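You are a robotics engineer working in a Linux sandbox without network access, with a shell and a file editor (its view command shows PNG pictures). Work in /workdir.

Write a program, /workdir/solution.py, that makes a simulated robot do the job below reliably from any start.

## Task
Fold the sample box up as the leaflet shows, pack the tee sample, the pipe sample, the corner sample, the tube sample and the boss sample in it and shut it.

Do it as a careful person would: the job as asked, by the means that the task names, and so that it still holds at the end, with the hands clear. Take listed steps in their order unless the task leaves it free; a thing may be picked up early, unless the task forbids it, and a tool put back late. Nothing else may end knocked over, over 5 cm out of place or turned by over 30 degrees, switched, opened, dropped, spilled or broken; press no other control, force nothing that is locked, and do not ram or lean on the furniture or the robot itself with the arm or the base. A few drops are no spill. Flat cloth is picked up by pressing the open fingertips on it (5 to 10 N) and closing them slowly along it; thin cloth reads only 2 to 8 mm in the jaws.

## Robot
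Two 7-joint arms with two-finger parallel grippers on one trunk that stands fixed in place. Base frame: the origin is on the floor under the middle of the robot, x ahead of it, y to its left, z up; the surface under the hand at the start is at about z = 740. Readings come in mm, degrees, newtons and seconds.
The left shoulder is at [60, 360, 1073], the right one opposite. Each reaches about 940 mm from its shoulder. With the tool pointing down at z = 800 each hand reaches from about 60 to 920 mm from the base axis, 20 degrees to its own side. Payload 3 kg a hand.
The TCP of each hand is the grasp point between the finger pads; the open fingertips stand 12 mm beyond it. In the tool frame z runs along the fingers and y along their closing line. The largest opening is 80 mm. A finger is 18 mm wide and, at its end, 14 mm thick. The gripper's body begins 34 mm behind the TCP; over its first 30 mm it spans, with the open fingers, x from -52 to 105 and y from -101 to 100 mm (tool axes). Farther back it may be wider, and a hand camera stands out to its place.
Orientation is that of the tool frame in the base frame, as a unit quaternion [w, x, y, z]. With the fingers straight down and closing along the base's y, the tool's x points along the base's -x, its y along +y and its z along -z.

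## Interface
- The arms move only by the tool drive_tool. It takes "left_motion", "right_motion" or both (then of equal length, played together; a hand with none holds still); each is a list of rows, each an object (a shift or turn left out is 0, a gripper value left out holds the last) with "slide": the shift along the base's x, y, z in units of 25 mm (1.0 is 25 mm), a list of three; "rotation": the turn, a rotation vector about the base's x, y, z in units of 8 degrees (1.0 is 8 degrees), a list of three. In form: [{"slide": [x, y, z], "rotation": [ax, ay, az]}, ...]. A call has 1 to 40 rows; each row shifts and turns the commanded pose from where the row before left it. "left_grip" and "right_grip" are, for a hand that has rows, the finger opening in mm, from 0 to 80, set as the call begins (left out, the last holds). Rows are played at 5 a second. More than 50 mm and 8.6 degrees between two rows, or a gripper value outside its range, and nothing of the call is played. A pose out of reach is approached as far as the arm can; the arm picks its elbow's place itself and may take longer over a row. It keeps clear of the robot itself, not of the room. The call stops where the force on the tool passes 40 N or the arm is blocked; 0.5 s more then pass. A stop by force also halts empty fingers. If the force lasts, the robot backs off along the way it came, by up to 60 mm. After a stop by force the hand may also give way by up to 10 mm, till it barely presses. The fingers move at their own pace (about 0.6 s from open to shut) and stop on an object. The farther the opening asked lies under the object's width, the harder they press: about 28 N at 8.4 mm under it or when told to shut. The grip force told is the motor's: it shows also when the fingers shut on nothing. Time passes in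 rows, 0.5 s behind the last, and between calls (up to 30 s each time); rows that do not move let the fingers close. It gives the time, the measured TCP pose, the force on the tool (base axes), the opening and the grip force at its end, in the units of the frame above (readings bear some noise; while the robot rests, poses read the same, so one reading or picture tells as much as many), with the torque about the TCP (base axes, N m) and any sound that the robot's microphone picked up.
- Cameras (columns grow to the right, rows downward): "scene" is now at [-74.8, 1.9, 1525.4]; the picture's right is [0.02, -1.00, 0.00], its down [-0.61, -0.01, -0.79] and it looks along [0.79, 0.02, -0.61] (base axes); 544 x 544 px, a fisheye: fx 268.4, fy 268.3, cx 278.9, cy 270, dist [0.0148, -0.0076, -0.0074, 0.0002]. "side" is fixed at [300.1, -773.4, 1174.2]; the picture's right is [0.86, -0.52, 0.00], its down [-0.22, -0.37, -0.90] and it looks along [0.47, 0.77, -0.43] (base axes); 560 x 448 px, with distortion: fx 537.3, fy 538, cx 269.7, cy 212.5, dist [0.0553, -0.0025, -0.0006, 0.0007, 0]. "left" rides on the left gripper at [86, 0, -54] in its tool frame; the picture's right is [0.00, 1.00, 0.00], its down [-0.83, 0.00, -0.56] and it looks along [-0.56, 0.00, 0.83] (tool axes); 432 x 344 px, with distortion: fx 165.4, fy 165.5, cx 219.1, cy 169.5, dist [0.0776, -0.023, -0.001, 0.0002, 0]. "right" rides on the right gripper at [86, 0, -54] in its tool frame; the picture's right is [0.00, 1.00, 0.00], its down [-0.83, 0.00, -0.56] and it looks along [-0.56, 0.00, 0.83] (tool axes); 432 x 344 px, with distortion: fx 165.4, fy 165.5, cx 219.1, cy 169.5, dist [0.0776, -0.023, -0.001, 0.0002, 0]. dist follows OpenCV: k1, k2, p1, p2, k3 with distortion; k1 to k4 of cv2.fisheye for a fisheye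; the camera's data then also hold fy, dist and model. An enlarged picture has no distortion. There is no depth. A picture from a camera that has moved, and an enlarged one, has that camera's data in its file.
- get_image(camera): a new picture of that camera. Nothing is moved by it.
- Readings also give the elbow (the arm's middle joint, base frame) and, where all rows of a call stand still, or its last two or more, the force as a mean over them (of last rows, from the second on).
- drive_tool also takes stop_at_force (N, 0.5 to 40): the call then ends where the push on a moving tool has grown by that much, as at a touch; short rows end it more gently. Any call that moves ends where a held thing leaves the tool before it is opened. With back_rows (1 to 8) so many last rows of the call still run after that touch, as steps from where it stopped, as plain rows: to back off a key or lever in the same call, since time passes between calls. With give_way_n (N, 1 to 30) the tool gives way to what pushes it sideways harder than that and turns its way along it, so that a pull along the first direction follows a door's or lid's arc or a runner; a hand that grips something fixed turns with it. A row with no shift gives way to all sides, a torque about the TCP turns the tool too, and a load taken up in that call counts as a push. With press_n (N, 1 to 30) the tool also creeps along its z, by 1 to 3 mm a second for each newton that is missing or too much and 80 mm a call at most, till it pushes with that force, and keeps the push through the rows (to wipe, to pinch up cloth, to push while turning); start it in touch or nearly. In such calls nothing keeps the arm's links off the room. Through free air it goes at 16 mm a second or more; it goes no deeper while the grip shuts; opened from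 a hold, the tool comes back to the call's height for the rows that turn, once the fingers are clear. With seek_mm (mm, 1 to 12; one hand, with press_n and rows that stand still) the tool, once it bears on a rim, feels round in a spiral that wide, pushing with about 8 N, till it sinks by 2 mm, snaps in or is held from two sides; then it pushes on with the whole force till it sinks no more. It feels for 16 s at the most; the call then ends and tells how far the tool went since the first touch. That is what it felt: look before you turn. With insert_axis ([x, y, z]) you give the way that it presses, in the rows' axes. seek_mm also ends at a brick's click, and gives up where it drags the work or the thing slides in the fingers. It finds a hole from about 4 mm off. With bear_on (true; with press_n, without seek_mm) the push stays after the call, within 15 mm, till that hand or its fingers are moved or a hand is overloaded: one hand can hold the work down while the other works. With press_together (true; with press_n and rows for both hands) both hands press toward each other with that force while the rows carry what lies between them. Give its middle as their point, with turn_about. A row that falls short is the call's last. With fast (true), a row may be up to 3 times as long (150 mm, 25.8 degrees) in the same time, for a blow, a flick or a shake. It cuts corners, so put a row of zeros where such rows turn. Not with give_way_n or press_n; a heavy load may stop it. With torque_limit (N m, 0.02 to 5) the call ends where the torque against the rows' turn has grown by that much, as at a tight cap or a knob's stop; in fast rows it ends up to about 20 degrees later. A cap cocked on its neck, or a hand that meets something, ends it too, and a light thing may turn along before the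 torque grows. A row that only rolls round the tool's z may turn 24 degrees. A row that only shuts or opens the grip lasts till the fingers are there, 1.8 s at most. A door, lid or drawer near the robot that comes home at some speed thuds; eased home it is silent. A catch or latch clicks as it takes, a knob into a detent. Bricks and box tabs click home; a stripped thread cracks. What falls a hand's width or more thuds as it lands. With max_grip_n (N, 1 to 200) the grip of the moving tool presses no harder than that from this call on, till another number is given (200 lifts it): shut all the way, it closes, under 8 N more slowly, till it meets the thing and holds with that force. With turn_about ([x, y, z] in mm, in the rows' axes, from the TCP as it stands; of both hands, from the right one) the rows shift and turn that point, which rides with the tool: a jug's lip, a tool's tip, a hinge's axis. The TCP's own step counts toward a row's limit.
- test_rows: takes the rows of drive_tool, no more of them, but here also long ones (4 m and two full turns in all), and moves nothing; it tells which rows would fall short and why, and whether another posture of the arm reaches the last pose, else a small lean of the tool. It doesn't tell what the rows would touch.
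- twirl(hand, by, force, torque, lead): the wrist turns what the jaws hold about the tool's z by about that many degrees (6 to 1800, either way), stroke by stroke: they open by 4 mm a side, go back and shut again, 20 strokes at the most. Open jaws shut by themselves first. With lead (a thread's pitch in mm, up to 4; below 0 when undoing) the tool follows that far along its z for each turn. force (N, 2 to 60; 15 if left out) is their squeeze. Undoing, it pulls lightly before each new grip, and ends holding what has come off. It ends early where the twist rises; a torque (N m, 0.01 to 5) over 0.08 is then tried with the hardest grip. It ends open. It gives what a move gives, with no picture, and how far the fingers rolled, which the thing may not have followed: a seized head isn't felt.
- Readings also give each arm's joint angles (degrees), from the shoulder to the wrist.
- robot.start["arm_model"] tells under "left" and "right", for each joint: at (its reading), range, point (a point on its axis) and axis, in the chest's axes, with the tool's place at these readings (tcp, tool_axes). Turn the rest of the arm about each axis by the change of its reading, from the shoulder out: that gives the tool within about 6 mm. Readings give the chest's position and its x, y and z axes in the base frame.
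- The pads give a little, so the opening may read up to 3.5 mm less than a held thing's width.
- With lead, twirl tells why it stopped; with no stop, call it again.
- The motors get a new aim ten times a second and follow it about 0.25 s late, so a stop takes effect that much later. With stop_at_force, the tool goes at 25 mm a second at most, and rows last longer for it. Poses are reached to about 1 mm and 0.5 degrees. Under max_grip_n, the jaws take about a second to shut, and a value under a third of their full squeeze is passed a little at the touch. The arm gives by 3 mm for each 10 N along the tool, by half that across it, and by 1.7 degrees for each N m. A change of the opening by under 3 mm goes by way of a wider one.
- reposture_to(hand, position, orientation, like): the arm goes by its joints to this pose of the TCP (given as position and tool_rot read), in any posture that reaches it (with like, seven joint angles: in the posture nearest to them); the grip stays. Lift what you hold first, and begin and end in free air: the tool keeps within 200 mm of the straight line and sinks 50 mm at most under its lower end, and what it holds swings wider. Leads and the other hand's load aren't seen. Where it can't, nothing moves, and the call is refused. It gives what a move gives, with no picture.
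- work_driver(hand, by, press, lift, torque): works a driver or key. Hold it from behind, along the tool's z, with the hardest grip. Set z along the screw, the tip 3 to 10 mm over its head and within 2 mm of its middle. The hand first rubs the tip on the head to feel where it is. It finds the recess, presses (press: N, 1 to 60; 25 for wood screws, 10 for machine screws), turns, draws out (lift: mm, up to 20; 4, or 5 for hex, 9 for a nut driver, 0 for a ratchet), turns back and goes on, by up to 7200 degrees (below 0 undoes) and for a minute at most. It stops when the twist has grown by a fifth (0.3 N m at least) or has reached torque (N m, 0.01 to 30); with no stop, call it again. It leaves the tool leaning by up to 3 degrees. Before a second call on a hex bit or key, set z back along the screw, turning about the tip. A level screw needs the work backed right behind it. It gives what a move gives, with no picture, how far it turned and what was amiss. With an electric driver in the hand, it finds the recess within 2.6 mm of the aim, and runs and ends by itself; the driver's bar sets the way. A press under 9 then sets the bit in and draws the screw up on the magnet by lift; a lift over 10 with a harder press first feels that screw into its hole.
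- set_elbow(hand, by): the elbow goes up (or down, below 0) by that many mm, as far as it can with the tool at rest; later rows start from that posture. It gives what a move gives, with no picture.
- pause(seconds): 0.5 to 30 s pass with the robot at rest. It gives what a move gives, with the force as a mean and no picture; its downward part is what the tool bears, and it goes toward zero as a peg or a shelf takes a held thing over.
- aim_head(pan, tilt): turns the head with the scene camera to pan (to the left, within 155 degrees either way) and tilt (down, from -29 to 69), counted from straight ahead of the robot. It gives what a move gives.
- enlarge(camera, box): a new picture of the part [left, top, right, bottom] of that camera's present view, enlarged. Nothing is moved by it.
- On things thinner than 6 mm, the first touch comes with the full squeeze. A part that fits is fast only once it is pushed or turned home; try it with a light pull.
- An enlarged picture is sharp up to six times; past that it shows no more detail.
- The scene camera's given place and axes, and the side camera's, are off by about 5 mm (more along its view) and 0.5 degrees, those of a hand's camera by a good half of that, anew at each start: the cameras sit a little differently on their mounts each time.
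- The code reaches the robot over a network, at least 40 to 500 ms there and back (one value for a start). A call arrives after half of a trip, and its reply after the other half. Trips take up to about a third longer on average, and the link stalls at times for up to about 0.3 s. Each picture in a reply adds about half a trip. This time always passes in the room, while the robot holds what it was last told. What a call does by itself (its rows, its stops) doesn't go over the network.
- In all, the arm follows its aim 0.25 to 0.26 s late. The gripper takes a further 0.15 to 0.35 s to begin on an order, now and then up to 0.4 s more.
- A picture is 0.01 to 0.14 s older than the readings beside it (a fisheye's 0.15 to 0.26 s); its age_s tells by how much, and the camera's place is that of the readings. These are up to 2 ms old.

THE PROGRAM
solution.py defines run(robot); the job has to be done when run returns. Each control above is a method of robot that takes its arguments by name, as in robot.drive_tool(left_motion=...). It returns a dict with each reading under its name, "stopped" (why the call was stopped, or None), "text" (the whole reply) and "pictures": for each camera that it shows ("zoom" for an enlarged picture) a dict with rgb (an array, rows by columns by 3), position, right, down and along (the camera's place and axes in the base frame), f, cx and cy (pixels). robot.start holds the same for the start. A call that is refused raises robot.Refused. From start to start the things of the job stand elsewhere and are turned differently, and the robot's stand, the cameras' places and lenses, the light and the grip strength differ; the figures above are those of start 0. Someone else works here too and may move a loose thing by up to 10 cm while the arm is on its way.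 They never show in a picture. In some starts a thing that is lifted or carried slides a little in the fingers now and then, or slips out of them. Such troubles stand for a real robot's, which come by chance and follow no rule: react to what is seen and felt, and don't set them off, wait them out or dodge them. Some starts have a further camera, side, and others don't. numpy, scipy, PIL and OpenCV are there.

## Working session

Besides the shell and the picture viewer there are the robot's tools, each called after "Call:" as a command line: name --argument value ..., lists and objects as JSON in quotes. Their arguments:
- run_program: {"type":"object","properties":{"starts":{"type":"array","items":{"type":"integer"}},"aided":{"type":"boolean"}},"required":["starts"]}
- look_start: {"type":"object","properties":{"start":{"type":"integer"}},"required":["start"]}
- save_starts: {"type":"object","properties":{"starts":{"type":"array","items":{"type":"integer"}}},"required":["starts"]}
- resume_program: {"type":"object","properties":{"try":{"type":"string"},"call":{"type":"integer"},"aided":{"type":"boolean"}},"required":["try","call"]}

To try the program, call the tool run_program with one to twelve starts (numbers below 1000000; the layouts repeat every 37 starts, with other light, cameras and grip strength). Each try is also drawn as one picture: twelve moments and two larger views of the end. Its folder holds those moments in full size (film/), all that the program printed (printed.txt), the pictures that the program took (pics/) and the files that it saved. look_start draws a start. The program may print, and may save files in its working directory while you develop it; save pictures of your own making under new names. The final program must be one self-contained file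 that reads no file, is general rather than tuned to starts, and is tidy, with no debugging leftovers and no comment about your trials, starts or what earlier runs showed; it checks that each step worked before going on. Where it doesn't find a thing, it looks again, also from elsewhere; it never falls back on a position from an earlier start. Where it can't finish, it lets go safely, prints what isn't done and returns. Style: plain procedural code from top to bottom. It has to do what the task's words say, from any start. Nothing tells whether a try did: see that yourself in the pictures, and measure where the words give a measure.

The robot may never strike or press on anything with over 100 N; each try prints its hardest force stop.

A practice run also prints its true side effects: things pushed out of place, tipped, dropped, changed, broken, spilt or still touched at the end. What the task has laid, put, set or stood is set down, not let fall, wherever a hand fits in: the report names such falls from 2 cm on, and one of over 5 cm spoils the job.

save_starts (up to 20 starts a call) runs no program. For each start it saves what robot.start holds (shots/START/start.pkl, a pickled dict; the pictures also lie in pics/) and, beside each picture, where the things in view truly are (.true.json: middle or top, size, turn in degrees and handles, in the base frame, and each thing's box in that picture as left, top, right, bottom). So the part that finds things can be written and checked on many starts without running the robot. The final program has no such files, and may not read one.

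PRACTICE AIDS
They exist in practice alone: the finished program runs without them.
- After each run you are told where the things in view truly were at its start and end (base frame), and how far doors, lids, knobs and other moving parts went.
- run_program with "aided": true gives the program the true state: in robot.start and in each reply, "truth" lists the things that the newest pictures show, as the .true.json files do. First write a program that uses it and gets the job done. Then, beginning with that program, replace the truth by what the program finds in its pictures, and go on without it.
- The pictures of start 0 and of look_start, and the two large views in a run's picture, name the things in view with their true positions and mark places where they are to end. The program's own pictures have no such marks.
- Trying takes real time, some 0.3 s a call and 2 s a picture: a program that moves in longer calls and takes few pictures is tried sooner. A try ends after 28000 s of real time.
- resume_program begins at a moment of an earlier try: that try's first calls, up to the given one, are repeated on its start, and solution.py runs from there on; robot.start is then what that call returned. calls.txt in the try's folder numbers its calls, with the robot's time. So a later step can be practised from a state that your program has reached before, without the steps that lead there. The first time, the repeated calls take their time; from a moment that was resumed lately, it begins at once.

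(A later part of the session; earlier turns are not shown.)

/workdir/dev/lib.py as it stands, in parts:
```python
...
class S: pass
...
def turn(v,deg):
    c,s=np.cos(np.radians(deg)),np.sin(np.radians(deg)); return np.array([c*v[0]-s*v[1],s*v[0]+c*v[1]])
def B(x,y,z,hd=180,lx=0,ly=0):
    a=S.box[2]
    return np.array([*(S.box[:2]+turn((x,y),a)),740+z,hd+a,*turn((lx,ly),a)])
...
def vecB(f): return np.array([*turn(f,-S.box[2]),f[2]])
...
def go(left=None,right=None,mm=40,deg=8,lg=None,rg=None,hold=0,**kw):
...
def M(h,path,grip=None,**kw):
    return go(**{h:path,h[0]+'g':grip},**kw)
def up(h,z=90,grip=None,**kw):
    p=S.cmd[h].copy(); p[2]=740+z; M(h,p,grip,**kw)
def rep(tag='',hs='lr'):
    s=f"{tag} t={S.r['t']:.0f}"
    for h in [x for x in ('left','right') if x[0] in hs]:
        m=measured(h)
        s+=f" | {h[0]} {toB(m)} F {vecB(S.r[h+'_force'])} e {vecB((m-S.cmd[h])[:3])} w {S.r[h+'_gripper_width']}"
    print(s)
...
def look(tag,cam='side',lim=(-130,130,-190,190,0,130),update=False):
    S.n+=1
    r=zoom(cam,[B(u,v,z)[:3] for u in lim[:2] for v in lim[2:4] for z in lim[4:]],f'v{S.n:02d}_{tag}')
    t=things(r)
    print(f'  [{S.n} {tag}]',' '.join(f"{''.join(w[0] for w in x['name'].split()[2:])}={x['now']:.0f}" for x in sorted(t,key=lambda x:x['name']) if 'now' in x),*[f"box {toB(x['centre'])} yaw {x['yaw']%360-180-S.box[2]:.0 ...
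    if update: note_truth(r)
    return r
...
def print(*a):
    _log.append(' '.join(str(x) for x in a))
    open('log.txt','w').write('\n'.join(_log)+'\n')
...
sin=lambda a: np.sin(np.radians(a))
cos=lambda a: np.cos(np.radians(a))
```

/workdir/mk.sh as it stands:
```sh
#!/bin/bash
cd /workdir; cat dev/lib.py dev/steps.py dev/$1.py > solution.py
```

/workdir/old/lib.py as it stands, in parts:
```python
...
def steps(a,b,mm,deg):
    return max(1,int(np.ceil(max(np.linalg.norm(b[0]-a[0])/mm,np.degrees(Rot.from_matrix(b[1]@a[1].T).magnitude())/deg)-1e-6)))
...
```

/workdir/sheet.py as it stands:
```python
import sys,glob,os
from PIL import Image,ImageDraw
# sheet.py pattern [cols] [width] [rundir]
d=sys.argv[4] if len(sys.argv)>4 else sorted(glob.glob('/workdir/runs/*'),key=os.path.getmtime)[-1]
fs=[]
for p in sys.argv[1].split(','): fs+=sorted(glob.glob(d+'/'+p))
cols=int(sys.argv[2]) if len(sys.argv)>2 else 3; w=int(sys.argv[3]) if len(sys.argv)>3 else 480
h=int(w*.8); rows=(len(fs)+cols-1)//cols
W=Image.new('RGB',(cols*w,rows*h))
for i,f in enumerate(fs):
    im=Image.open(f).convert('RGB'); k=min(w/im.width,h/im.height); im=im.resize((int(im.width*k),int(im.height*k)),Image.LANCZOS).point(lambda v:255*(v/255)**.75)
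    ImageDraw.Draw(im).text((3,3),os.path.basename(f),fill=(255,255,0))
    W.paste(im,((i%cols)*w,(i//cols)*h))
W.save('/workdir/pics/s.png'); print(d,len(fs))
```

```bash
cd /workdir; d=$(ls -dt runs/*|head -1); cat $d/log.txt; python3 sheet.py 'v0[1-8]*.png' 4 450
```

```text
down t=8 | r [-106.4   -0.5    1.9] F [-6.5 -5.  20.6] e [ 0.5 -0.5  8.5] w 80.1
     lean [-1.6  0. ] torque [-5.2 -4.8  1. ] grip 0.0
  stopped: stopped in row 1 (right hand): the force on the tool passed its limit at 40 N (the readings are from after the stop); the commanded pose is 
squeeze t=9 | r [-104.8    0.5    2.2] F [ 0.1 -0.8  0. ] e [0. 0. 0.] w 80.1
     lean [-1.9  0.1] torque [-3.   0.1  2. ] grip 0.0
roll16 t=12 | r [-99.5   0.5  12.6] F [ 2.   0.1 12.3] e [4.  0.5 5.2] w 52.7
     lean [14.9 -0.2] torque [  1.3 -49.1  -2. ] grip 0.0
  [1 r16] bw=0 fw=0 iw=0 ls=0 rbe=0 rfe=0 rlw=0 rs=0 wt=0 box [-4.   0.1  1. ] yaw 1 tilt 0
roll32 t=15 | r [-95.4  -0.   17.3] F [-1.2  0.2 -0.9] e [-0.1 -0.  -0.3] w 0.0
     lean [32.4  0.1] torque [-3.9  4.1  0. ] grip 1.4
  [2 r32] bw=0 fw=0 iw=0 ls=0 rbe=0 rfe=0 rlw=0 rs=0 wt=0 box [-15.    0.5   1. ] yaw 2 tilt 0
open t=18 | r [-105.1   -0.6   13.5] F [-0.3  0.9  0.1] e [-0.4 -0.6  1.6] w 79.6
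     lean [6.2 0.1] torque [ 1. -1.  3.] grip 0.0
  [3 open] bw=0 fw=0 iw=0 ls=0 rbe=0 rfe=0 rlw=0 rs=0 wt=0 box [-15.    0.5   1. ] yaw 2 tilt 0
down t=22 | r [-103.5   -0.5    6.4] F [-4.3 -0.  18.8] e [ 1.2 -0.5  6.6] w 78.7
     lean [4.6 0. ] torque [ -1.7 -78.    0. ] grip 0.1
squeeze t=29 | r [-102.7   -0.6    3.7] F [ 3.4  0.4 10.1] e [ 2.  -0.6  4.1] w 0.0
     lean [ 5.3 -0.3] torque [ -0.4 -12.   -2. ] grip 26.0
roll28 t=32 | r [-93.5   0.3  12.8] F [-0.2  0.1  0.6] e [-0.6  0.3 -1.7] w 0.0
     lean [27.8  0.3] torque [-1.  1. -1.] grip 26.7
  [4 r28] bw=-0 fw=0 iw=0 lfe=-0 ls=0 rbe=0 rfe=0 rs=0 wt=0 box [-49.    1.7   2. ] yaw 4 tilt 0
w45 t=35 | r [-87.3   0.2  10. ] F [0.6 0.1 0.1] e [-0.3  0.2  0.2] w 0.0
     lean [26.2 -0.2] torque [ 2.   0.9 -2. ] grip 26.2
  [5 w45] bw=-0 fw=0 iw=0 lfe=-0 ls=0 rbe=0 rfe=0 rs=0 wt=0 box [-49.    1.7   1. ] yaw 4 tilt 0
w30 t=38 | r [-80.7   0.7   8. ] F [-4.  -0.6  9.6] e [-0.5  0.7  1.5] w 0.0
     lean [26.1 -0.3] torque [0.1 2.  1. ] grip 26.0
  [6 w30] bw=0 fw=0 iw=0 lbe=1 ls=0 rbe=0 rfe=0 rs=0 wt=0 box [-43.9   2.5   1. ] yaw 4 tilt 0
w20 t=40 | r [-76.8   0.2   7.8] F [-4.6  1.3 12. ] e [-1.2  0.2  3.4] w 0.0
     lean [26.1 -0.3] torque [4.1 1.9 3. ] grip 25.9
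  [7 w20] bw=0 fw=0 iw=0 lbe=1 ls=0 rbe=0 rfe=0 rs=0 wt=0 box [-39.9   2.4   1. ] yaw 4 tilt 0
  [8 free] bw=0 fw=0 iw=0 lfe=-0 ls=0 rbe=0 rfe=0 rs=0 wt=0 box [-41.9   2.5   1. ] yaw 4 tilt 0
  [9 x] bw=0 fw=0 iw=0 lfe=-0 ls=0 rbe=0 rfe=0 rs=0 wt=0 box [-41.9   2.5   1. ] yaw 4 tilt 0
down t=50 | r [107.2  -0.    1.8] F [-5.3 -1.  17.9] e [ 0.2 -0.   8.4] w 80.1
     lean [1.5 0. ] torque [-0.4 53.3  4. ] grip 0.6
squeeze t=57 | r [107.6   0.    1.8] F [-2.1  0.2 17.7] e [0.6 0.  8.4] w 75.6
     lean [ 1.7 -0. ] torque [ 1.2 59.2  0. ] grip 4.9
roll16 t=60 | r [103.4  -0.6  12.5] F [0.4 0.3 2.5] e [-0.2 -0.6  5.1] w 49.7
     lean [-15.1  -0. ] torque [-3.7  3.4  1. ] grip 0.0
  [10 r16] bw=0 fw=0 iw=0 lbe=1 lfe=-0 llw=0 ls=1 rs=0 wt=0 box [14.  -0.5  1. ] yaw -1 tilt 0
roll32 t=63 | r [94.2 -1.6 16.1] F [0.1 0.1 0. ] e [-1.1 -1.6 -1.5] w 0.1
     lean [-31.9  -0.2] torque [-0.2 -2.  -3. ] grip 24.8
  [11 r32] bw=0 fw=0 iw=0 lbe=1 lfe=-0 ls=1 rfe=-0 rs=0 wt=0 box [21.1 -0.2  1. ] yaw -2 tilt 0
open t=65 | r [103.6  -1.1  11.7] F [0.2 0.6 0. ] e [-1.1 -1.1 -0.2] w 79.6
     lean [-6. -0.] torque [-2.6  4.3 -3. ] grip 0.2
  [12 open] bw=0 fw=0 iw=0 lbe=1 lfe=-0 llw=0 ls=1 rs=0 wt=0 box [19.1  0.   1. ] yaw -2 tilt 0
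down t=69 | r [104.3  -0.8   6.9] F [-2.3 -0.7 17.1] e [-0.4 -0.8  7.1] w 80.0
     lean [-4.8  0. ] torque [-1.8 87.7  0. ] grip 1.4
  stopped: stopped in row 1 (right hand): the force on the tool passed its limit at 40 N (the readings are from after the stop); the commanded pose is 
squeeze t=70 | r [103.8  -0.7   7. ] F [-0.4  0.5  2.2] e [0. 0. 0.] w 77.9
     lean [-4.1 -0. ] torque [ 0.6 15.   2. ] grip 0.2
  stopped: stopped in row 7 (right hand): the force on the tool passed its limit at 40 N (the readings are from after the stop); the commanded pose is 
roll28 t=72 | r [100.1  -0.3  12.5] F [-0.3 -0.1  4.3] e [0. 0. 0.] w 63.0
     lean [-12.4  -0. ] torque [-4.9 20.6  3. ] grip 0.0
  [13 r28] bw=0 fw=0 iw=0 lbe=1 lfe=-0 llw=0 ls=1 rs=0 wt=0 box [25.2  0.4  1. ] yaw -2 tilt 0
w45 t=76 | r [86.7 -0.2 12. ] F [-0.3 -0.1  3.8] e [-0.2 -0.2  2.2] w 14.2
     lean [-26.3  -0.1] torque [-2.9 10.4 -3. ] grip 0.0
  [14 w45] bw=0 fw=0 iw=0 lbe=1 lfe=-0 ls=1 rfe=-0 rs=0 wt=0 box [37.3  1.1  1. ] yaw -2 tilt 0
w30 t=79 | r [81.   0.2  8.8] F [ 1.3 -1.4  5.4] e [0.9 0.2 2.2] w 0.2
     lean [-26.7  -0.3] torque [-3.8  2.4 -1. ] grip 0.0
  [15 w30] bw=0 fw=-0 iw=0 lbe=1 lfe=-0 ls=1 rbe=0 rs=0 wt=0 box [34.3  1.4  1. ] yaw -2 tilt 0
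w20 t=81 | r [77.7 -0.1  8.3] F [4.3 1.1 9.7] e [ 2.  -0.1  3.9] w 0.2
     lean [-26.8  -0.4] torque [-2.1 -0.8  4. ] grip 0.0
  [16 w20] bw=0 fw=-0 iw=0 lbe=1 lfe=-0 ls=1 rbe=0 rs=0 wt=0 box [31.2  0.7  1. ] yaw -2 tilt 0
  [17 free] bw=0 fw=0 iw=0 lbe=1 lfe=-0 ls=1 rfe=-0 rs=0 wt=0 box [32.3  1.6  1. ] yaw -2 tilt 0
/workdir/runs/014_start10 8
```

View /workdir/pics/s.png

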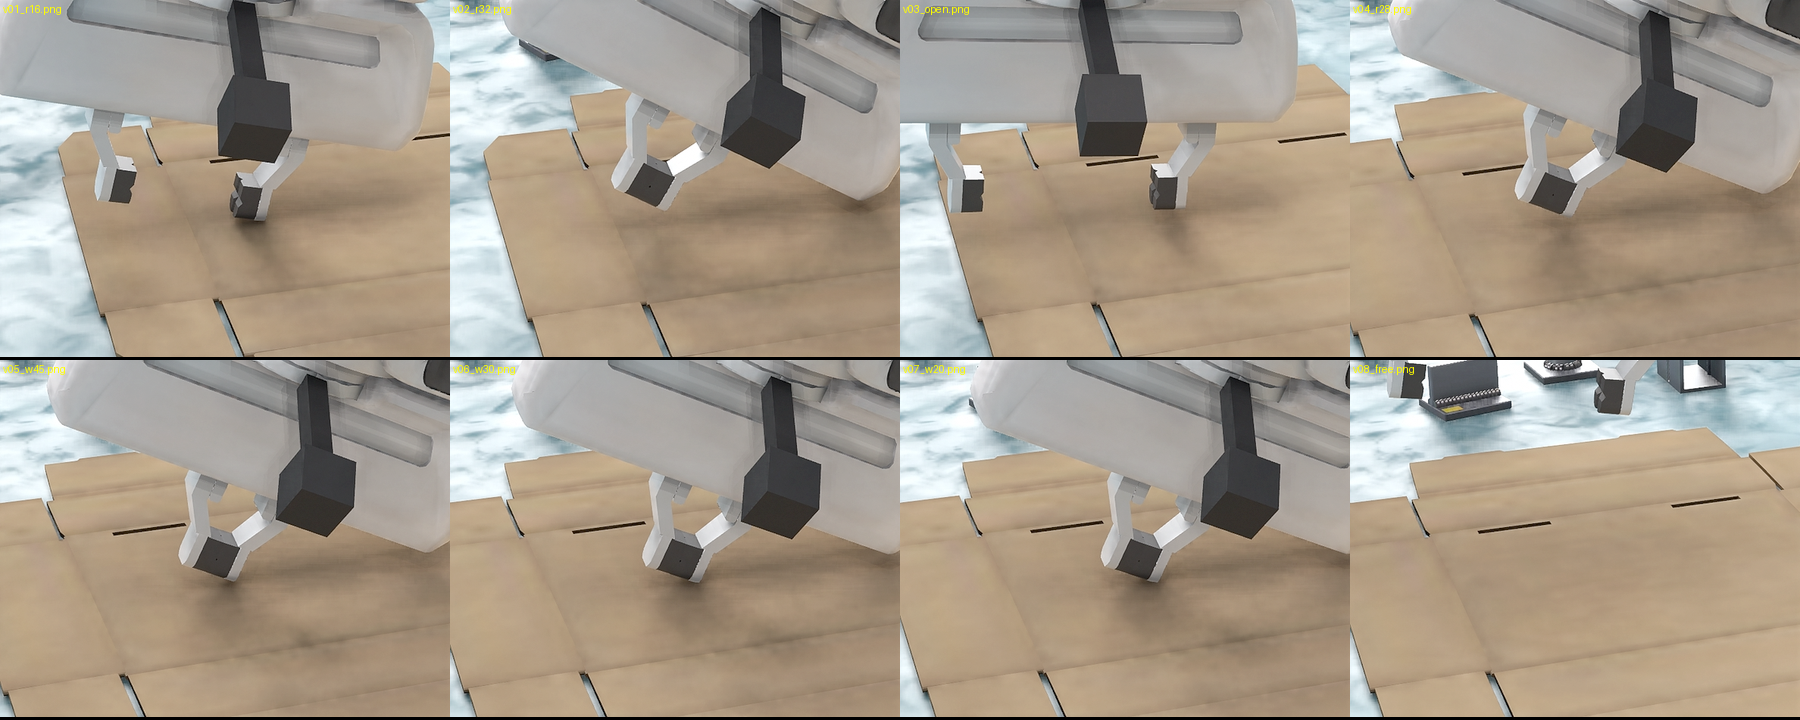

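```bash
cd /workdir
cat > dev/steps.py <<'EOF'
def low(lx,ly,hd):
    "how far the lowest corner of the shut fingertips lies under their middle"
    a,b=turn((lx,ly),-hd)
    return 7*abs(sin(a))+12*abs(sin(b))
def press(h,x,y,hd,lx,ly,force=24,grip=0,z0=3):
    z=z0+.3+low(lx,ly,hd)
    M(h,[B(x,y,90,hd,lx,ly)],grip)
    M(h,[B(x,y,z+3,hd,lx,ly)],hold=1)
    M(h,[B(x,y,z-2,hd,lx,ly)],mm=1)
    M(h,[B(x,y,z-force/2.2,hd,lx,ly)],mm=2,hold=2); rep('hold',h[0])
def fold_side(s,end=146):
    h='right'; L=51.5
    M(h,B(s*165,-60,100,270),0)
    press('left',-s*30,65,90-90*s,-6*s,20)
    def Q(u,z,y=10,ly=0): return B(s*(91.5+u+12.5),y,z+low(0,ly,270),270,0,ly)
    M(h,[Q(L+7,80),Q(L+5,3)],0,hold=1)
    M(h,[Q(L+4,.3),Q(L-3.5,.3)],mm=1,hold=1); rep('push',h[0])
    def A(a,lag=2):
        k=np.clip((a-48)/36,0,1); y,ly=10-68*k,-18*k
        if a<=44: return Q(L*cos(a)+1.5*sin(a)-3.5,.3+L*sin(a),y,ly)
        if a<=90: return Q(L*cos(a)+1.5*sin(a)-lag,36+(a-44)/23,y,ly)
        return Q(38*cos(a)+1.5*sin(a)-lag*sin(a),1.5+38*sin(a)-1.5*cos(a)+lag*cos(a),y,ly)
    M(h,[A(t) for t in range(4,45,4)],mm=5); rep('lift')
    M(h,[A(x) for x in list(range(48,end,4))+[end]],mm=12,hold=2); rep('over'); look('over')
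    M(h,[A(x,0) for x in range(end,89,-10)]+[Q(25,38,-58,-18),Q(30,100,-58,-18)],mm=15)
    go(left=B(-s*30,65,100,90-90*s,0,10))
    go(left=B(-30,200,130,90,0,10))
def move_blank(s,goal,y=0):
    h='right'
    M(h,[B(s*96,y,100,270),B(s*96,y,32,270)],60,mm=25)
    M(h,B(s*91.5,y,32,270),0,hold=5); rep('pinched','r'); look('pinched')
    a=S.box.copy(); goal=np.array(goal,float); path=[]
    for k in np.linspace(0,1,12)[1:]:
        S.box=a+(goal-a)*k; path.append(B(s*91.5,y,32,270))
    M(h,path,mm=15,deg=4,hold=2); rep('moved','r')
    M(h,B(s*93,y,32,270),40,hold=3); up(h,100); look('moved',update=True)
def twist_ear(s,e,end=145,h='right'):
    "s: sign of x, e: sign of y"
    r=42
    def Q(a,z=30,r=r):
        hd=90*e+s*e*a
        return B(s*91.5+r*cos(hd),e*78.2+r*sin(hd),z,hd+{(1,-1):360,(-1,-1):180,(1,1):0,(-1,1):180}[s,e]+(0 if (s,e)!=(1,1) else 0))
    M(h,[Q(0,100)],60); M(h,Q(0),mm=25)
    M(h,Q(0),0,hold=4); rep('ear','r')
    M(h,[Q(a) for a in list(range(5,end,5))+[end]],hold=2); rep('twist'); print('   torque',S.r[h+'_wrist_torque']); look('twist')
    M(h,[Q(a) for a in range(end-10,84,-10)]+[Q(85)])
    M(h,Q(85),30,hold=3); up(h,100); look('ear',update=True)
EOF
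cat > dev/e7.py <<'EOF'
def main():
    fold_side(1); look('far',update=True)
    move_blank(1,(500,-230,0))
    fold_side(-1); look('near',update=True)
    M('right',B(0,-120,110,270))
    press('left',0,170,90,0,18,force=20)
    twist_ear(1,-1)
    twist_ear(-1,-1)
    up('left',120); look('end')
EOF
./mk.sh e7
```

```text
(no output)
```

Call:
run_program --starts '[10]' --aided true

```text
start 10: the program ran to its end; ended at 136 s after 60 calls; force stops 0; side effects: none; picture: runs/015_start10/film.png
truly, at the start (base frame, mm): sample box middle [580.0, -180.0, 741.0], turned -178.0 degrees; tee sample middle [473.0, 99.0, 755.0], turned 21.0 degrees; sample box inside top [580.0, -182.0, 743.0], turned -178.0 degrees; pipe sample middle [426.0, 270.0, 755.0], turned 73.0 degrees; corner sample middle [703.0, 52.0, 755.0], turned 73.0 degrees; tube sample middle [616.0, 116.0, 755.0], turned -82.0 degrees; boss sample middle [539.0, 154.0, 754.0], turned 12.0 degrees; sample box right side middle [463.0, -185.0, 741.0], turned to 0.0 degrees (shut 90.0, open 0.0); sample box right back ear middle [468.0, -292.0, 741.0], turned to 0.0 degrees (shut 90.0, open 0.0); sample box right front ear middle [458.0, -78.0, 741.0], turned to -0.0 degrees (shut 90.0, open 0.0); sample box back wall middle [584.0, -288.0, 741.0], turned to -0.0 degrees (shut 90.0, open 0.0); sample box front wall middle [575.0, -73.0, 741.0], turned to -0.0 degrees (shut 90.0, open 0.0); sample box wall top middle [574.0, -44.0, 741.0], turned to -0.0 degrees (shut 90.0, open 0.0); sample box inner wall middle [573.0, -16.0, 741.0], turned to -0.0 degrees (shut 90.0, open 0.0); sample box left side middle [697.0, -175.0, 741.0], turned to 0.0 degrees (shut 90.0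, open 0.0); sample box right lid wing middle [482.0, -397.0, 741.0], turned to 0.0 degrees (shut 90.0, open 0.0)
truly, at the end (base frame, mm): sample box middle [581.0, -180.0, 742.0], turned -178.0 degrees; tee sample middle [473.0, 99.0, 755.0], turned 21.0 degrees; sample box inside top [581.0, -182.0, 743.0], turned -178.0 degrees; pipe sample middle [426.0, 270.0, 755.0], turned 73.0 degrees; corner sample middle [703.0, 52.0, 755.0], turned 73.0 degrees; tube sample middle [616.0, 116.0, 755.0], turned -82.0 degrees; boss sample middle [539.0, 154.0, 754.0], turned 12.0 degrees; sample box back wall middle [585.0, -287.0, 742.0], turned to -0.0 degrees (shut 90.0, open 0.0); sample box inner wall middle [574.0, -16.0, 741.0], turned to 0.0 degrees (shut 90.0, open 0.0); sample box right back ear middle [468.0, -291.0, 742.0], turned to -0.0 degrees (shut 90.0, open 0.0); sample box wall top middle [575.0, -44.0, 742.0], turned to -0.0 degrees (shut 90.0, open 0.0); sample box front wall middle [576.0, -73.0, 742.0], turned to -0.0 degrees (shut 90.0, open 0.0); sample box right side middle [463.0, -184.0, 742.0], turned to -0.0 degrees (shut 90.0, open 0.0); sample box lid middle [588.0, -389.0, 741.0], turned to 0.0 degrees (shut 90.0, open 0.0); sample box right lid wing middle [482.0, -396.0, 742.0], turned to 0.0 degrees (shut 90.0, open 0.0); sample box right front ear middle [459.0, -77.0, 742.0], turned to 0.7 degrees (shut 90.0, open 0.0)
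truly, parts that move: sample box right side turns from 90 (shut) to 0 (open) degrees: 0 at the start, 0 to 0.3 on the way, -0 at the end; sample box right back ear turns from 90 (shut) to 0 (open) degrees: 0 at the start, 0 to 0 on the way, -0 at the end; sample box right front ear turns from 90 (shut) to 0 (open) degrees: -0 at the start, -0 to 0.8 on the way, 0.7 at the end; sample box back wall turns from 90 (shut) to 0 (open) degrees: -0 at the start, -0.1 to -0 on the way, -0 at the end; sample box front wall turns from 90 (shut) to 0 (open) degrees: -0 at the start, -0 to 0.8 on the way, -0 at the end; sample box wall top turns from 90 (shut) to 0 (open) degrees: -0 at the start, -0 to -0 on the way, -0 at the end; sample box inner wall turns from 90 (shut) to 0 (open) degrees: -0 at the start, -0 to -0 on the way, 0 at the end; sample box left side turns from 90 (shut) to 0 (open) degrees: 0 at the start, 0 to 1.9 on the way, 0.4 at the end
```

```bash
cd /workdir; d=$(ls -dt runs/*|head -1); cat $d/log.txt; python3 sheet.py 'v*.png' 4 450
```

```text
hold t=14 | l [-30.2  62.9   5.9] F [-4.8  1.8 17.3] e [-0.2 -2.1  8.7] w 0.0
push t=19 | r [155.    9.3   2.4] F [ 5.7  1.1 -1.6] e [ 3.  -0.7  2.1] w 0.0
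lift t=22 | l [-29.8  62.    5.9] F [-4.8  1.  17.1] e [ 0.2 -3.   8.7] w 0.0 | r [138.6  10.   35.1] F [-0.4 -1.  -0.4] e [-0. -0. -1.] w 0.0
over t=28 | l [-29.6  62.1   5.9] F [-3.4  0.5 17.1] e [ 0.4 -2.9  8.7] w 0.0 | r [ 74.  -58.9  24.9] F [0.6 0.7 0.5] e [ 1.8 -0.9  0.4] w 0.0
  [1 over] bw=-0 fw=1 iw=-0 lbe=-0 lfe=0 ls=0 rfe=1 rs=0 wt=-0 box [-0. -1.  1.] yaw 0 tilt 0
  [2 far] bw=-0 fw=1 iw=-0 lbe=-0 llw=0 ls=0 rfe=1 wt=-0 box [-1.  0.  2.] yaw 0 tilt 0
pinched t=41 | r [93.3  0.4 31.7] F [ 0.6 -0.8  0.8] e [ 1.8  0.4 -0.3] w 0.0
  [3 pinched] bw=-0 fw=1 iw=-0 lbe=-0 lfe=0 ls=0 rfe=1 rs=0 wt=-0 box [0. 0. 2.] yaw 0 tilt 0
moved t=45 | r [92.7 -1.2 32.4] F [0.2 1.1 0.4] e [ 1.2 -1.2  0.4] w 0.0
  [4 moved] bw=-0 fw=1 iw=-0 lbe=-0 ls=0 rbe=-0 rfe=1 rs=0 wt=-0 box [79. 50.  2.] yaw 2 tilt 0
hold t=59 | l [29.7 62.5  6.1] F [-3.   2.9 17.3] e [-0.3 -2.5  8.9] w 0.0
push t=64 | r [-153.5    8.9    1.3] F [-5.9 -2.1 -0.9] e [-1.5 -1.1  1. ] w 0.0
lift t=67 | l [31.4 62.5  6.1] F [-0.7  0.1 16.9] e [ 1.4 -2.5  8.9] w 0.0 | r [-138.7    9.7   36.8] F [0.5 0.2 0.1] e [-0.1 -0.3  0.7] w 0.0
over t=73 | l [31.4 62.5  6.1] F [ 1.1 -0.5 15.5] e [ 1.4 -2.5  8.9] w 0.0 | r [-72.5 -58.5  23.8] F [ 0.2 -0.1  0.1] e [-0.3 -0.5 -0.7] w 0.0
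  [5 over] bw=-0 fw=1 iw=-0 lfe=0 ls=0 rbe=0 rfe=1 rs=-0 wt=-0 box [ 3.  -1.1  2. ] yaw 0 tilt 0
  [6 near] bw=-0 fw=1 iw=-0 lfe=0 rbe=0 rfe=1 rlw=0 rs=0 wt=-0 box [ 2.  -0.1  2. ] yaw 0 tilt 0
hold t=91 | l [ -0.1 168.7   5.7] F [-6.6  4.2 21.5] e [-0.1 -1.3  9.3] w 0.0
ear t=96 | r [  90.1 -119.1   28.4] F [ 0.2  0.2 -0.2] e [-1.4  1.1 -1.6] w 0.1
twist t=103 | l [  0.  168.6   5.7] F [-5.6  5.3 20.6] e [ 0.  -1.4  9.3] w 0.0 | r [ 67.8 -43.9  31.4] F [ 0.   0.4 -1.1] e [ 0.4 -0.2  1.4] w 0.1
   torque [0.02, 0.04, 0.02]
  [7 twist] bw=-0 fw=-0 iw=0 lbe=-0 lfe=0 llw=0 ls=0 rfe=1 wt=-0 box [0. 0. 2.] yaw 0 tilt 0
  [8 ear] bw=-0 fw=-0 iw=0 lbe=-0 lfe=0 ls=0 l=0 rfe=1 wt=-0 box [0. 0. 2.] yaw 0 tilt 0
ear t=119 | r [ -90.8 -122.2   29.4] F [-0.3 -0.2 -0.7] e [ 0.7 -2.  -0.6] w 0.2
twist t=126 | l [  0.3 168.3   5.7] F [-6.   4.4 21.5] e [ 0.3 -1.7  9.3] w 0.0 | r [-67.2 -44.1  29.8] F [ 0.3  0.1 -0.4] e [ 0.2 -0.3 -0.2] w 0.2
   torque [0.01, 0.01, -0.01]
  [9 twist] bw=-0 fw=-0 iw=0 lfe=0 rbe=-0 rfe=1 rlw=0 rs=-0 wt=-0 box [0. 0. 2.] yaw 0 tilt 0
  [10 ear] bw=-0 fw=-0 iw=0 lfe=0 l=0 rbe=-0 rfe=1 rs=-0 wt=-0 box [0. 0. 2.] yaw 0 tilt 0
  [11 end] bw=-0 fw=-0 iw=0 l=0 rbe=-0 rfe=1 rlw=0 rs=-0 wt=-0 box [0. 0. 2.] yaw 0 tilt 0
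/workdir/runs/015_start10 11
```

View /workdir/pics/s.png

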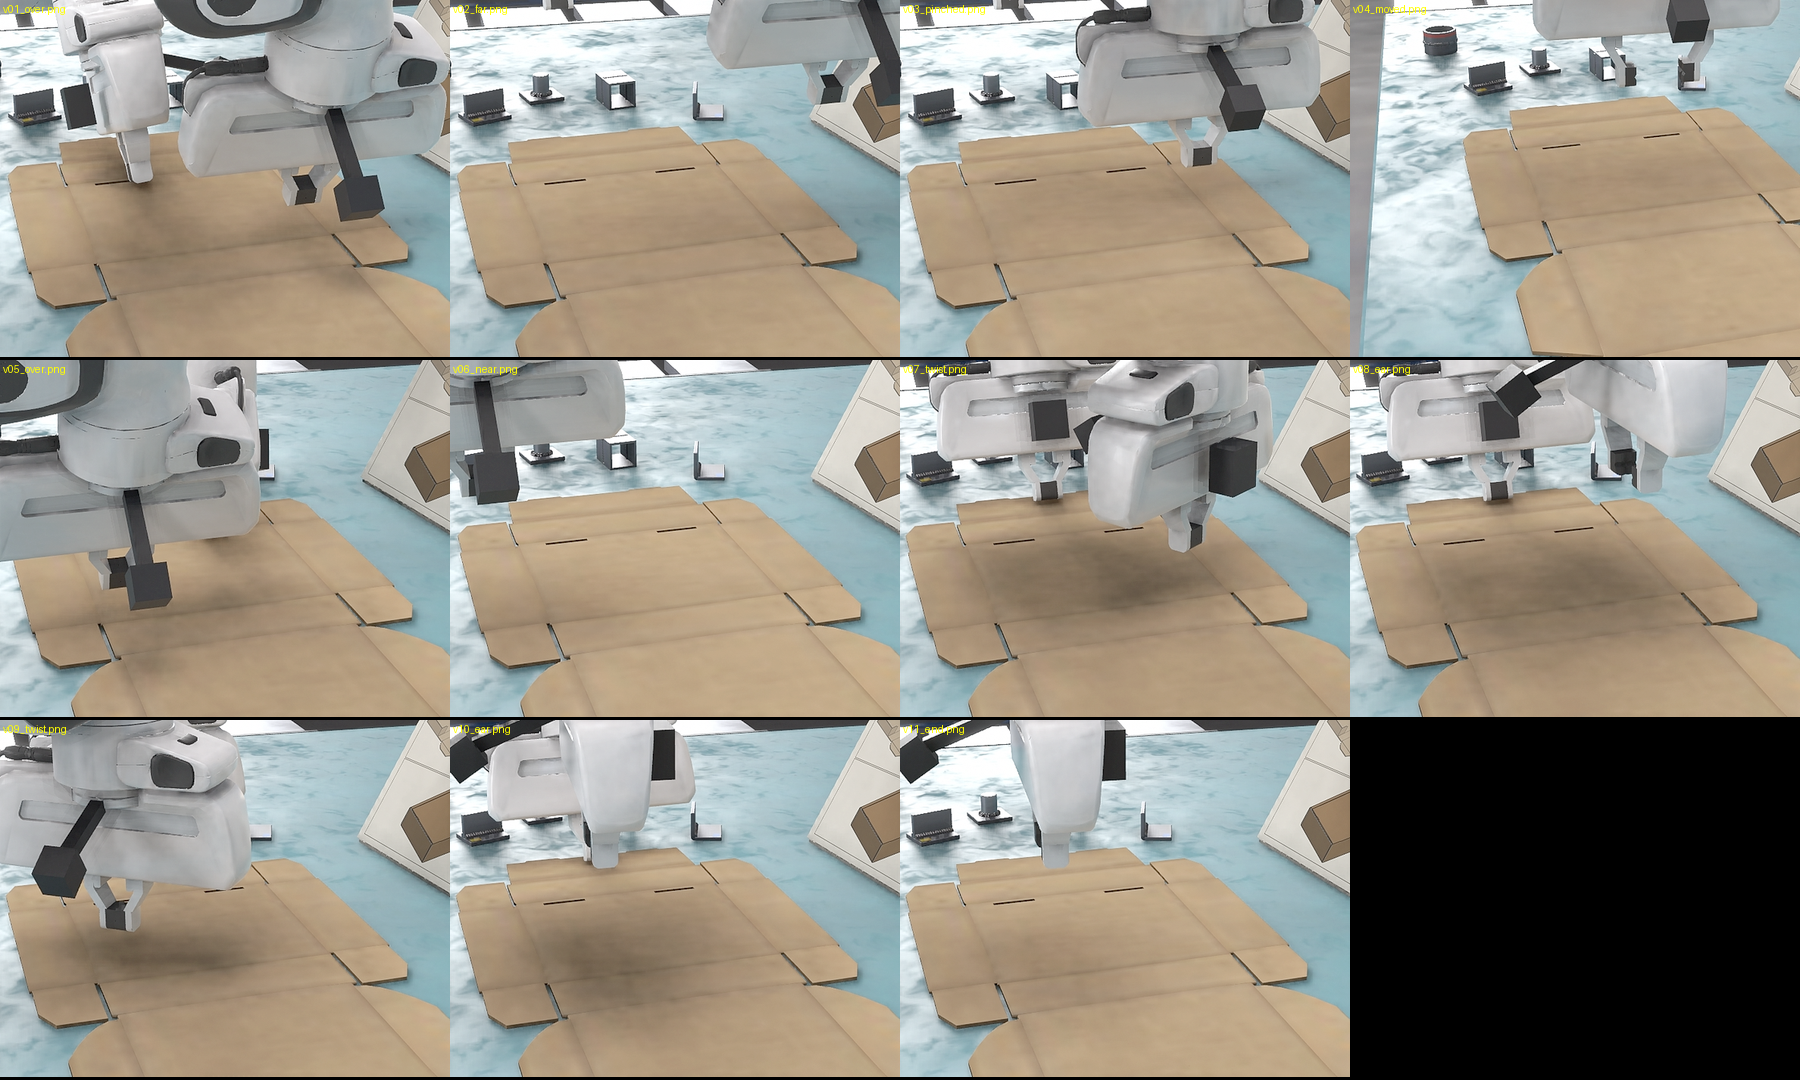

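```bash
cd /workdir; cat > dev/e8.py <<'EOF'
def main():
    h='right'; L=51.5; s=1
    M(h,B(s*165,-60,100,270),0)
    press('left',-50,65,0,-6,20,force=34)
    for face in ('back','pad'):
        def Q(u,z,y=-35):
            if face=='back': return B(91.5+u+12.5,y,z,270)
            return B(91.5+u-30,y,z+30*sin(5)+.5,270,5,0)
        M(h,[Q(L+5,30)],0 if face=='back' else 60,hold=2)
        M(h,[Q(L+5,3)],hold=1)
        for z in (-1.5,1,2):
            M(h,[Q(L+4,-1.5)],mm=1,hold=1); rep('  table','r')
            M(h,[Q(L+4,z),Q(L-3.5,z)],mm=1,hold=2); rep(f'{face} {z}','r')
            if z==1:
                M(h,[Q(L-3.5,z,-45)],mm=1); rep('  slide','r')
                M(h,[Q(L-3.5,z,-35)],mm=1); rep('  slide','r')
            M(h,[Q(L*cos(a)-3.5,z+L*sin(a)) for a in (3,6,9,12,15)],mm=3,hold=1); rep('  lift','r'); look(face,lim=(110,180,-70,0,0,45),update=True)
            M(h,[Q(L+5,14),Q(L+5,3)],hold=1)
    up('left',120)
EOF
./mk.sh e8
```

```text
(no output)
```

Call:
run_program --starts '[10]' --aided true

```text
start 10: the program ran to its end; ended at 89 s after 45 calls; force stops 0; side effects: none; picture: runs/016_start10/film.png
truly, at the start (base frame, mm): sample box middle [580.0, -180.0, 741.0], turned -178.0 degrees; tee sample middle [473.0, 99.0, 755.0], turned 21.0 degrees; sample box inside top [580.0, -182.0, 743.0], turned -178.0 degrees; pipe sample middle [426.0, 270.0, 755.0], turned 73.0 degrees; corner sample middle [703.0, 52.0, 755.0], turned 73.0 degrees; tube sample middle [616.0, 116.0, 755.0], turned -82.0 degrees; boss sample middle [539.0, 154.0, 754.0], turned 12.0 degrees; sample box right side middle [463.0, -185.0, 741.0], turned to 0.0 degrees (shut 90.0, open 0.0); sample box right back ear middle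 [468.0, -292.0, 741.0], turned to 0.0 degrees (shut 90.0, open 0.0); sample box right front ear middle [458.0, -78.0, 741.0], turned to -0.0 degrees (shut 90.0, open 0.0); sample box back wall middle [584.0, -288.0, 741.0], turned to -0.0 degrees (shut 90.0, open 0.0); sample box front wall middle [575.0, -73.0, 741.0], turned to -0.0 degrees (shut 90.0, open 0.0); sample box wall top middle [574.0, -44.0, 741.0], turned to -0.0 degrees (shut 90.0, open 0.0); sample box inner wall middle [573.0, -16.0, 741.0], turned to -0.0 degrees (shut 90.0, open 0.0); sample box left side middle [697.0, -175.0, 741.0], turned to 0.0 degrees (shut 90.0, open 0.0); sample box right lid wing middle [482.0, -397.0, 741.0], turned to 0.0 degrees (shut 90.0, open 0.0)
truly, at the end (base frame, mm): sample box middle [575.0, -183.0, 742.0], turned 179.0 degrees; tee sample middle [473.0, 99.0, 755.0], turned 21.0 degrees; sample box inside top [574.0, -184.0, 743.0], turned 179.0 degrees; pipe sample middle [426.0, 270.0, 755.0], turned 73.0 degrees; corner sample middle [703.0, 52.0, 755.0], turned 73.0 degrees; tube sample middle [616.0, 116.0, 755.0], turned -82.0 degrees; boss sample middle [539.0, 154.0, 754.0], turned 12.0 degrees; sample box left side middle [692.0, -186.0, 742.0], turned to 1.0 degrees (shut 90.0, open 0.0); sample box left back ear middle [689.0, -292.0, 742.0], turned to -0.0 degrees (shut 90.0, open 0.0); sample box front wall middle [577.0, -75.0, 742.0], turned to 0.4 degrees (shut 90.0, open 0.0); sample box right front ear middle [460.0, -72.0, 742.0], turned to 0.4 degrees (shut 90.0, open 0.0); sample box back wall middle [572.0, -290.0, 742.0], turned to -0.0 degrees (shut 90.0, open 0.0); sample box wall top middle [578.0, -46.0, 742.0], turned to -0.0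 degrees (shut 90.0, open 0.0); sample box left front ear middle [694.0, -78.0, 742.0], turned to 0.7 degrees (shut 90.0, open 0.0); sample box right side middle [457.0, -180.0, 742.0], turned to 0.8 degrees (shut 90.0, open 0.0); sample box inner wall middle [579.0, -18.0, 742.0], turned to -0.0 degrees (shut 90.0, open 0.0)
truly, parts that move: sample box right side turns from 90 (shut) to 0 (open) degrees: 0 at the start, 0 to 0.9 on the way, 0.8 at the end; sample box right back ear turns from 90 (shut) to 0 (open) degrees: 0 at the start, 0 to 0 on the way, 0 at the end; sample box right front ear turns from 90 (shut) to 0 (open) degrees: -0 at the start, -0 to 0.5 on the way, 0.4 at the end; sample box back wall turns from 90 (shut) to 0 (open) degrees: -0 at the start, -0.7 to -0 on the way, -0 at the end; sample box front wall turns from 90 (shut) to 0 (open) degrees: -0 at the start, -0 to 0.5 on the way, 0.4 at the end; sample box wall top turns from 90 (shut) to 0 (open) degrees: -0 at the start, -0 to -0 on the way, -0 at the end; sample box inner wall turns from 90 (shut) to 0 (open) degrees: -0 at the start, -0 to -0 on the way, -0 at the end; sample box left side turns from 90 (shut) to 0 (open) degrees: 0 at the start, 0 to 8.8 on the way, 1 at the end
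```

```bash
cd /workdir; d=$(ls -dt runs/*|head -1); cat $d/log.txt; python3 sheet.py 'v*.png' 3 500
```

```text
hold t=14 | l [-51.   63.9   5.6] F [-6.6  3.3 23.8] e [-1.  -1.1 12.9] w 0.0
  table t=19 | r [160.4 -35.4   0.5] F [-0.1  1.1  2.2] e [ 0.9 -0.4  2. ] w 0.0
back -1.5 t=22 | r [154.8 -37.7   0.5] F [ 6.8 -2.4  1.9] e [ 2.8 -2.7  2. ] w 0.0
  lift t=24 | r [153.2 -38.   12.8] F [ 7.1 -4.1 -1.7] e [ 2.9 -3.   1. ] w 0.0
  [1 back] bw=-1 fw=0 iw=-0 lbe=0 lfe=0 ls=9 rfe=0 rs=1 wt=-0 box [-1. -1.  3.] yaw 0 tilt 1
  table t=28 | r [159.8 -34.1   0.6] F [1.1 0.1 0.6] e [0.3 0.9 2.1] w 0.0
back 1 t=31 | r [155.1 -34.5   3.6] F [ 3.1 -1.8  0.1] e [3.1 0.5 2.6] w 0.0
  slide t=34 | r [152.3 -43.6   2.4] F [-0.9  0.6  0.3] e [0.3 1.4 1.4] w 0.0
  slide t=36 | r [152.9 -34.8   2.1] F [-0.8  0.8 -0.6] e [0.9 0.2 1.1] w 0.0
  lift t=38 | r [151.  -34.4  16. ] F [ 0.7 -0.1 -0.6] e [0.8 0.6 1.7] w 0.0
  [2 back] bw=-0 fw=0 iw=-0 lbe=0 lfe=1 ls=0 rfe=0 rs=1 wt=-0 box [-3.1 -1.9  1. ] yaw -2 tilt 0
  table t=42 | r [159.9 -34.6   0.5] F [0.1 0.  1.4] e [0.4 0.4 2. ] w 0.0
back 2 t=46 | r [155.1 -35.8   4.2] F [ 5.2 -2.2 -0.2] e [ 3.1 -0.8  2.2] w 0.0
  lift t=48 | r [150.9 -35.5  17.1] F [ 0.6  0.1 -0.1] e [ 0.6 -0.5  1.8] w 0.0
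  [3 back] bw=-0 fw=0 iw=-0 lbe=0 lfe=1 ls=0 rfe=0 rs=1 wt=-0 box [0. 0. 2.] yaw -1 tilt 0
  table t=55 | r [118.5 -34.5   3.8] F [-0.9 -1.3  2.9] e [1.5 0.5 2.2] w 59.5
pad -1.5 t=58 | r [112.4 -34.8   3.9] F [ 3.  -0.8  0.6] e [2.9 0.2 2.3] w 60.4
  lift t=60 | r [108.6 -34.9  15.7] F [ 0.3 -0.7  0.9] e [0.9 0.1 0.8] w 60.0
  [4 pad] bw=-0 fw=0 iw=-0 lbe=0 lfe=1 ls=1 rfe=0 rs=1 wt=-0 box [-1. -1.  2.] yaw 0 tilt 0
  table t=64 | r [118.2 -34.6   3.7] F [-0.6 -0.8  2.9] e [1.2 0.4 2.1] w 60.0
pad 1 t=68 | r [112.1 -34.9   5.8] F [ 1.9 -0.1 -0.9] e [2.6 0.1 1.7] w 59.9
  slide t=71 | r [111.2 -44.5   5. ] F [ 0.8 -0.5 -0.2] e [1.7 0.5 0.9] w 60.1
  slide t=73 | r [110.6 -34.5   4.3] F [2.9 0.6 0.7] e [1.1 0.5 0.2] w 60.2
  lift t=75 | r [109.  -34.9  18. ] F [0.1 0.3 0.2] e [1.3 0.1 0.6] w 60.1
  [5 pad] bw=-0 fw=0 iw=-0 lbe=0 lfe=1 ls=1 rfe=0 rs=1 wt=-0 box [-1. -1.  1.] yaw -1 tilt 0
  table t=79 | r [119.3 -35.1   3.9] F [ 0.  -0.3  3.4] e [ 2.3 -0.1  2.3] w 60.0
pad 2 t=83 | r [112.3 -34.9   5.9] F [ 1.7 -0.4  0.1] e [2.8 0.1 0.8] w 60.1
  lift t=85 | r [109.3 -35.   18.4] F [-1.  -0.6  0.4] e [ 1.5  0.  -0. ] w 59.8
  [6 pad] bw=-0 fw=0 iw=-0 lbe=0 lfe=1 ls=1 rfe=0 rs=1 wt=-0 box [0. 0. 1.] yaw 0 tilt 0
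  text: left hand out of reach, approached as far as the arm can: row 4 (row 4: the arm would meet the other arm; short by 14.0 mm and 0.0 degrees)
ABORT reach
  [7 abort] bw=-0 fw=0 iw=-0 lbe=-0 lfe=1 ls=1 rfe=0 rs=1 wt=-0 box [0.9 2.  2. ] yaw 1 tilt 0
/workdir/runs/016_start10 7
```

View /workdir/pics/s.png

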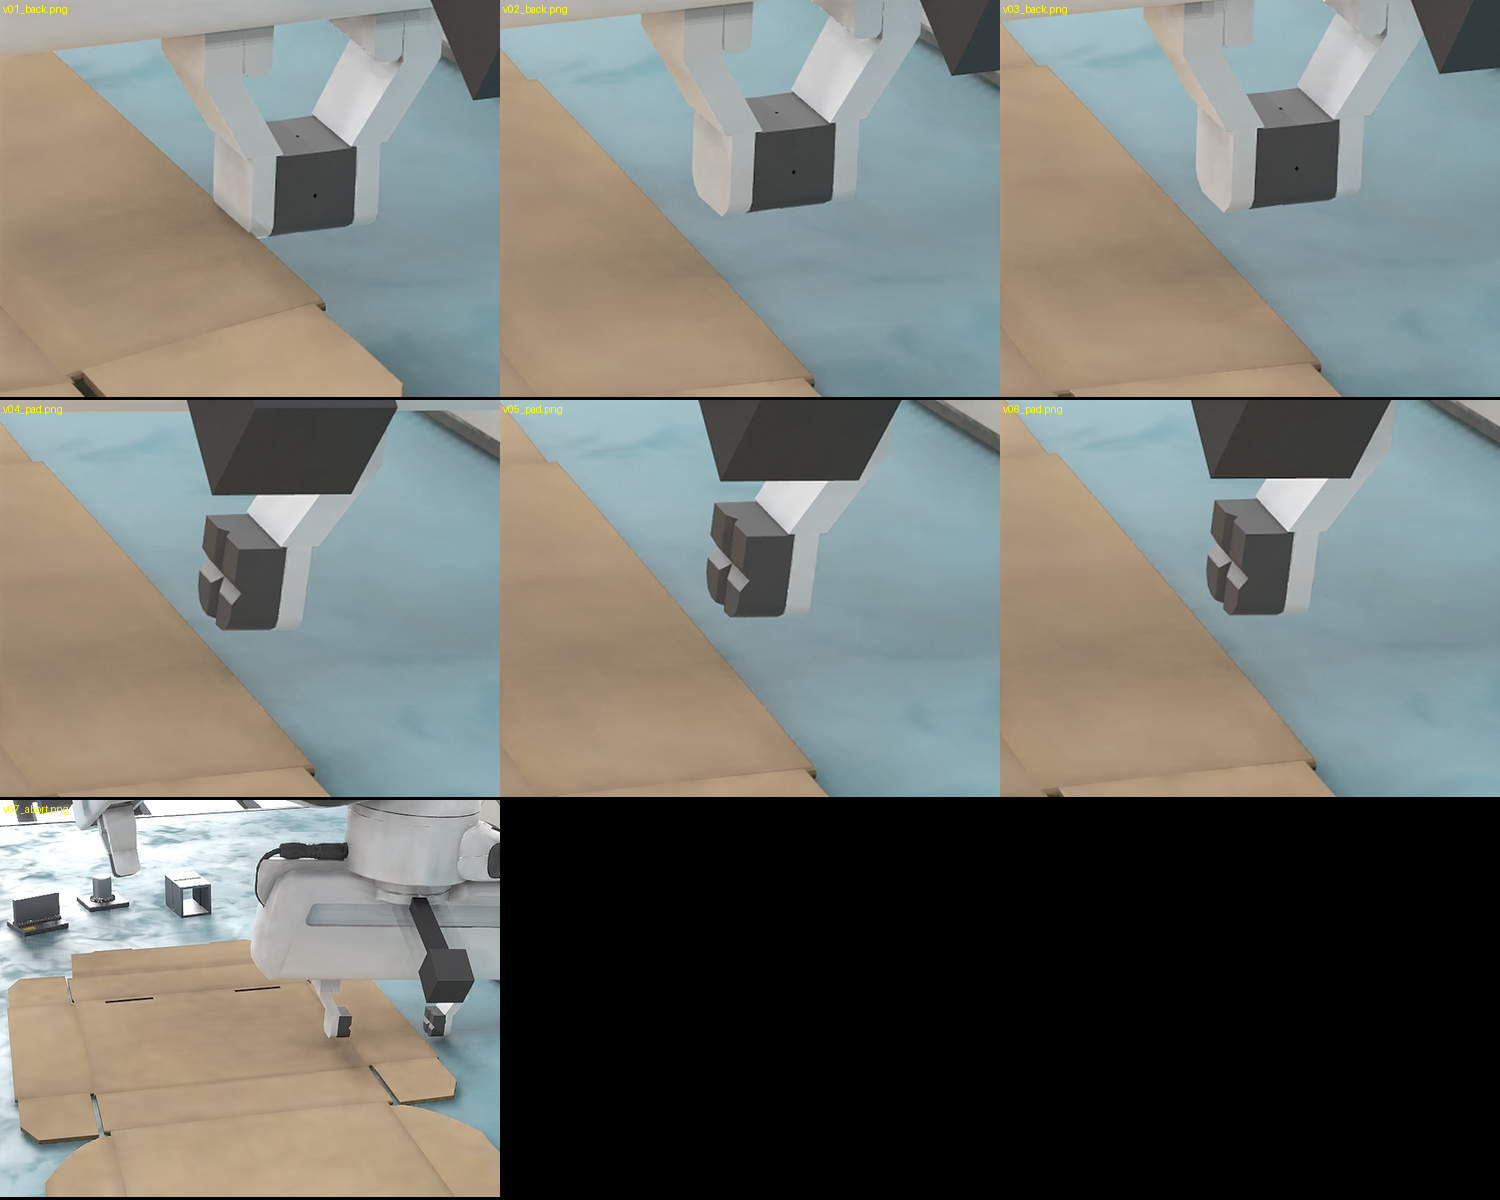

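```bash
cd /workdir
python3 - <<'EOF'
s=open('/workdir/dev/steps.py').read()
a=s.index('def fold_side'); b=s.index('def move_blank')
s=s[:a]+'''def fold_side(s,end=146):
    h='right'; L=51.5
    M(h,B(s*165,-60,100,270),0)
    press('left',-s*30,55,90-90*s,-6*s,20,force=38)
    p=S.cmd['left'].copy(); p[:2]+=turn((2*s,0),S.box[2]); M('left',p)
    def Q(u,z,y=55,ly=-18): return B(s*(91.5+u+12.5),y,z+low(0,ly,270),270,0,ly)
    M(h,[Q(L+7,80),Q(L+5,3)],0,hold=1)
    M(h,[Q(L+4,-2.5)],mm=1); rep('table',h[0])
    M(h,[Q(L-4,-2.5)],mm=1); rep('push')
    F=s*vecB(S.r['right_force'])[0]; o=4+np.clip((11-F)/2.2,0,4)
    def A(a,lag=2):
        k=np.clip((a-48)/40,0,1); y=55-113*k
        if a<=44: return Q(L*cos(a)+1.5*sin(a)-np.interp(a,[16,44],[o,3]),L*sin(a)-1,y)
        if a<=90: return Q(L*cos(a)+1.5*sin(a)-lag,35+(a-44)/23,y)
        return Q(38*cos(a)+1.5*sin(a)-lag*sin(a),1.5+38*sin(a)-1.5*cos(a)+lag*cos(a),y)
    M(h,[Q(L-o,-2.5)]*2+[A(t) for t in (6,13,20,26,32,38,44)],mm=10); rep('lift')
    M(h,[A(x) for x in list(range(48,end,4))+[end]],mm=14,hold=2); rep('over'); look('over')
    M(h,[A(x,0) for x in range(end,89,-10)]+[Q(25,38,-58),Q(30,100,-100)],mm=15)
    go(left=B(-s*30,65,100,90-90*s,0,15))
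    go(left=B(-30,200,130,90,0,10))
'''+s[b:]
open('/workdir/dev/steps.py','w').write(s)
EOF
./mk.sh e7
```

```text
(no output)
```

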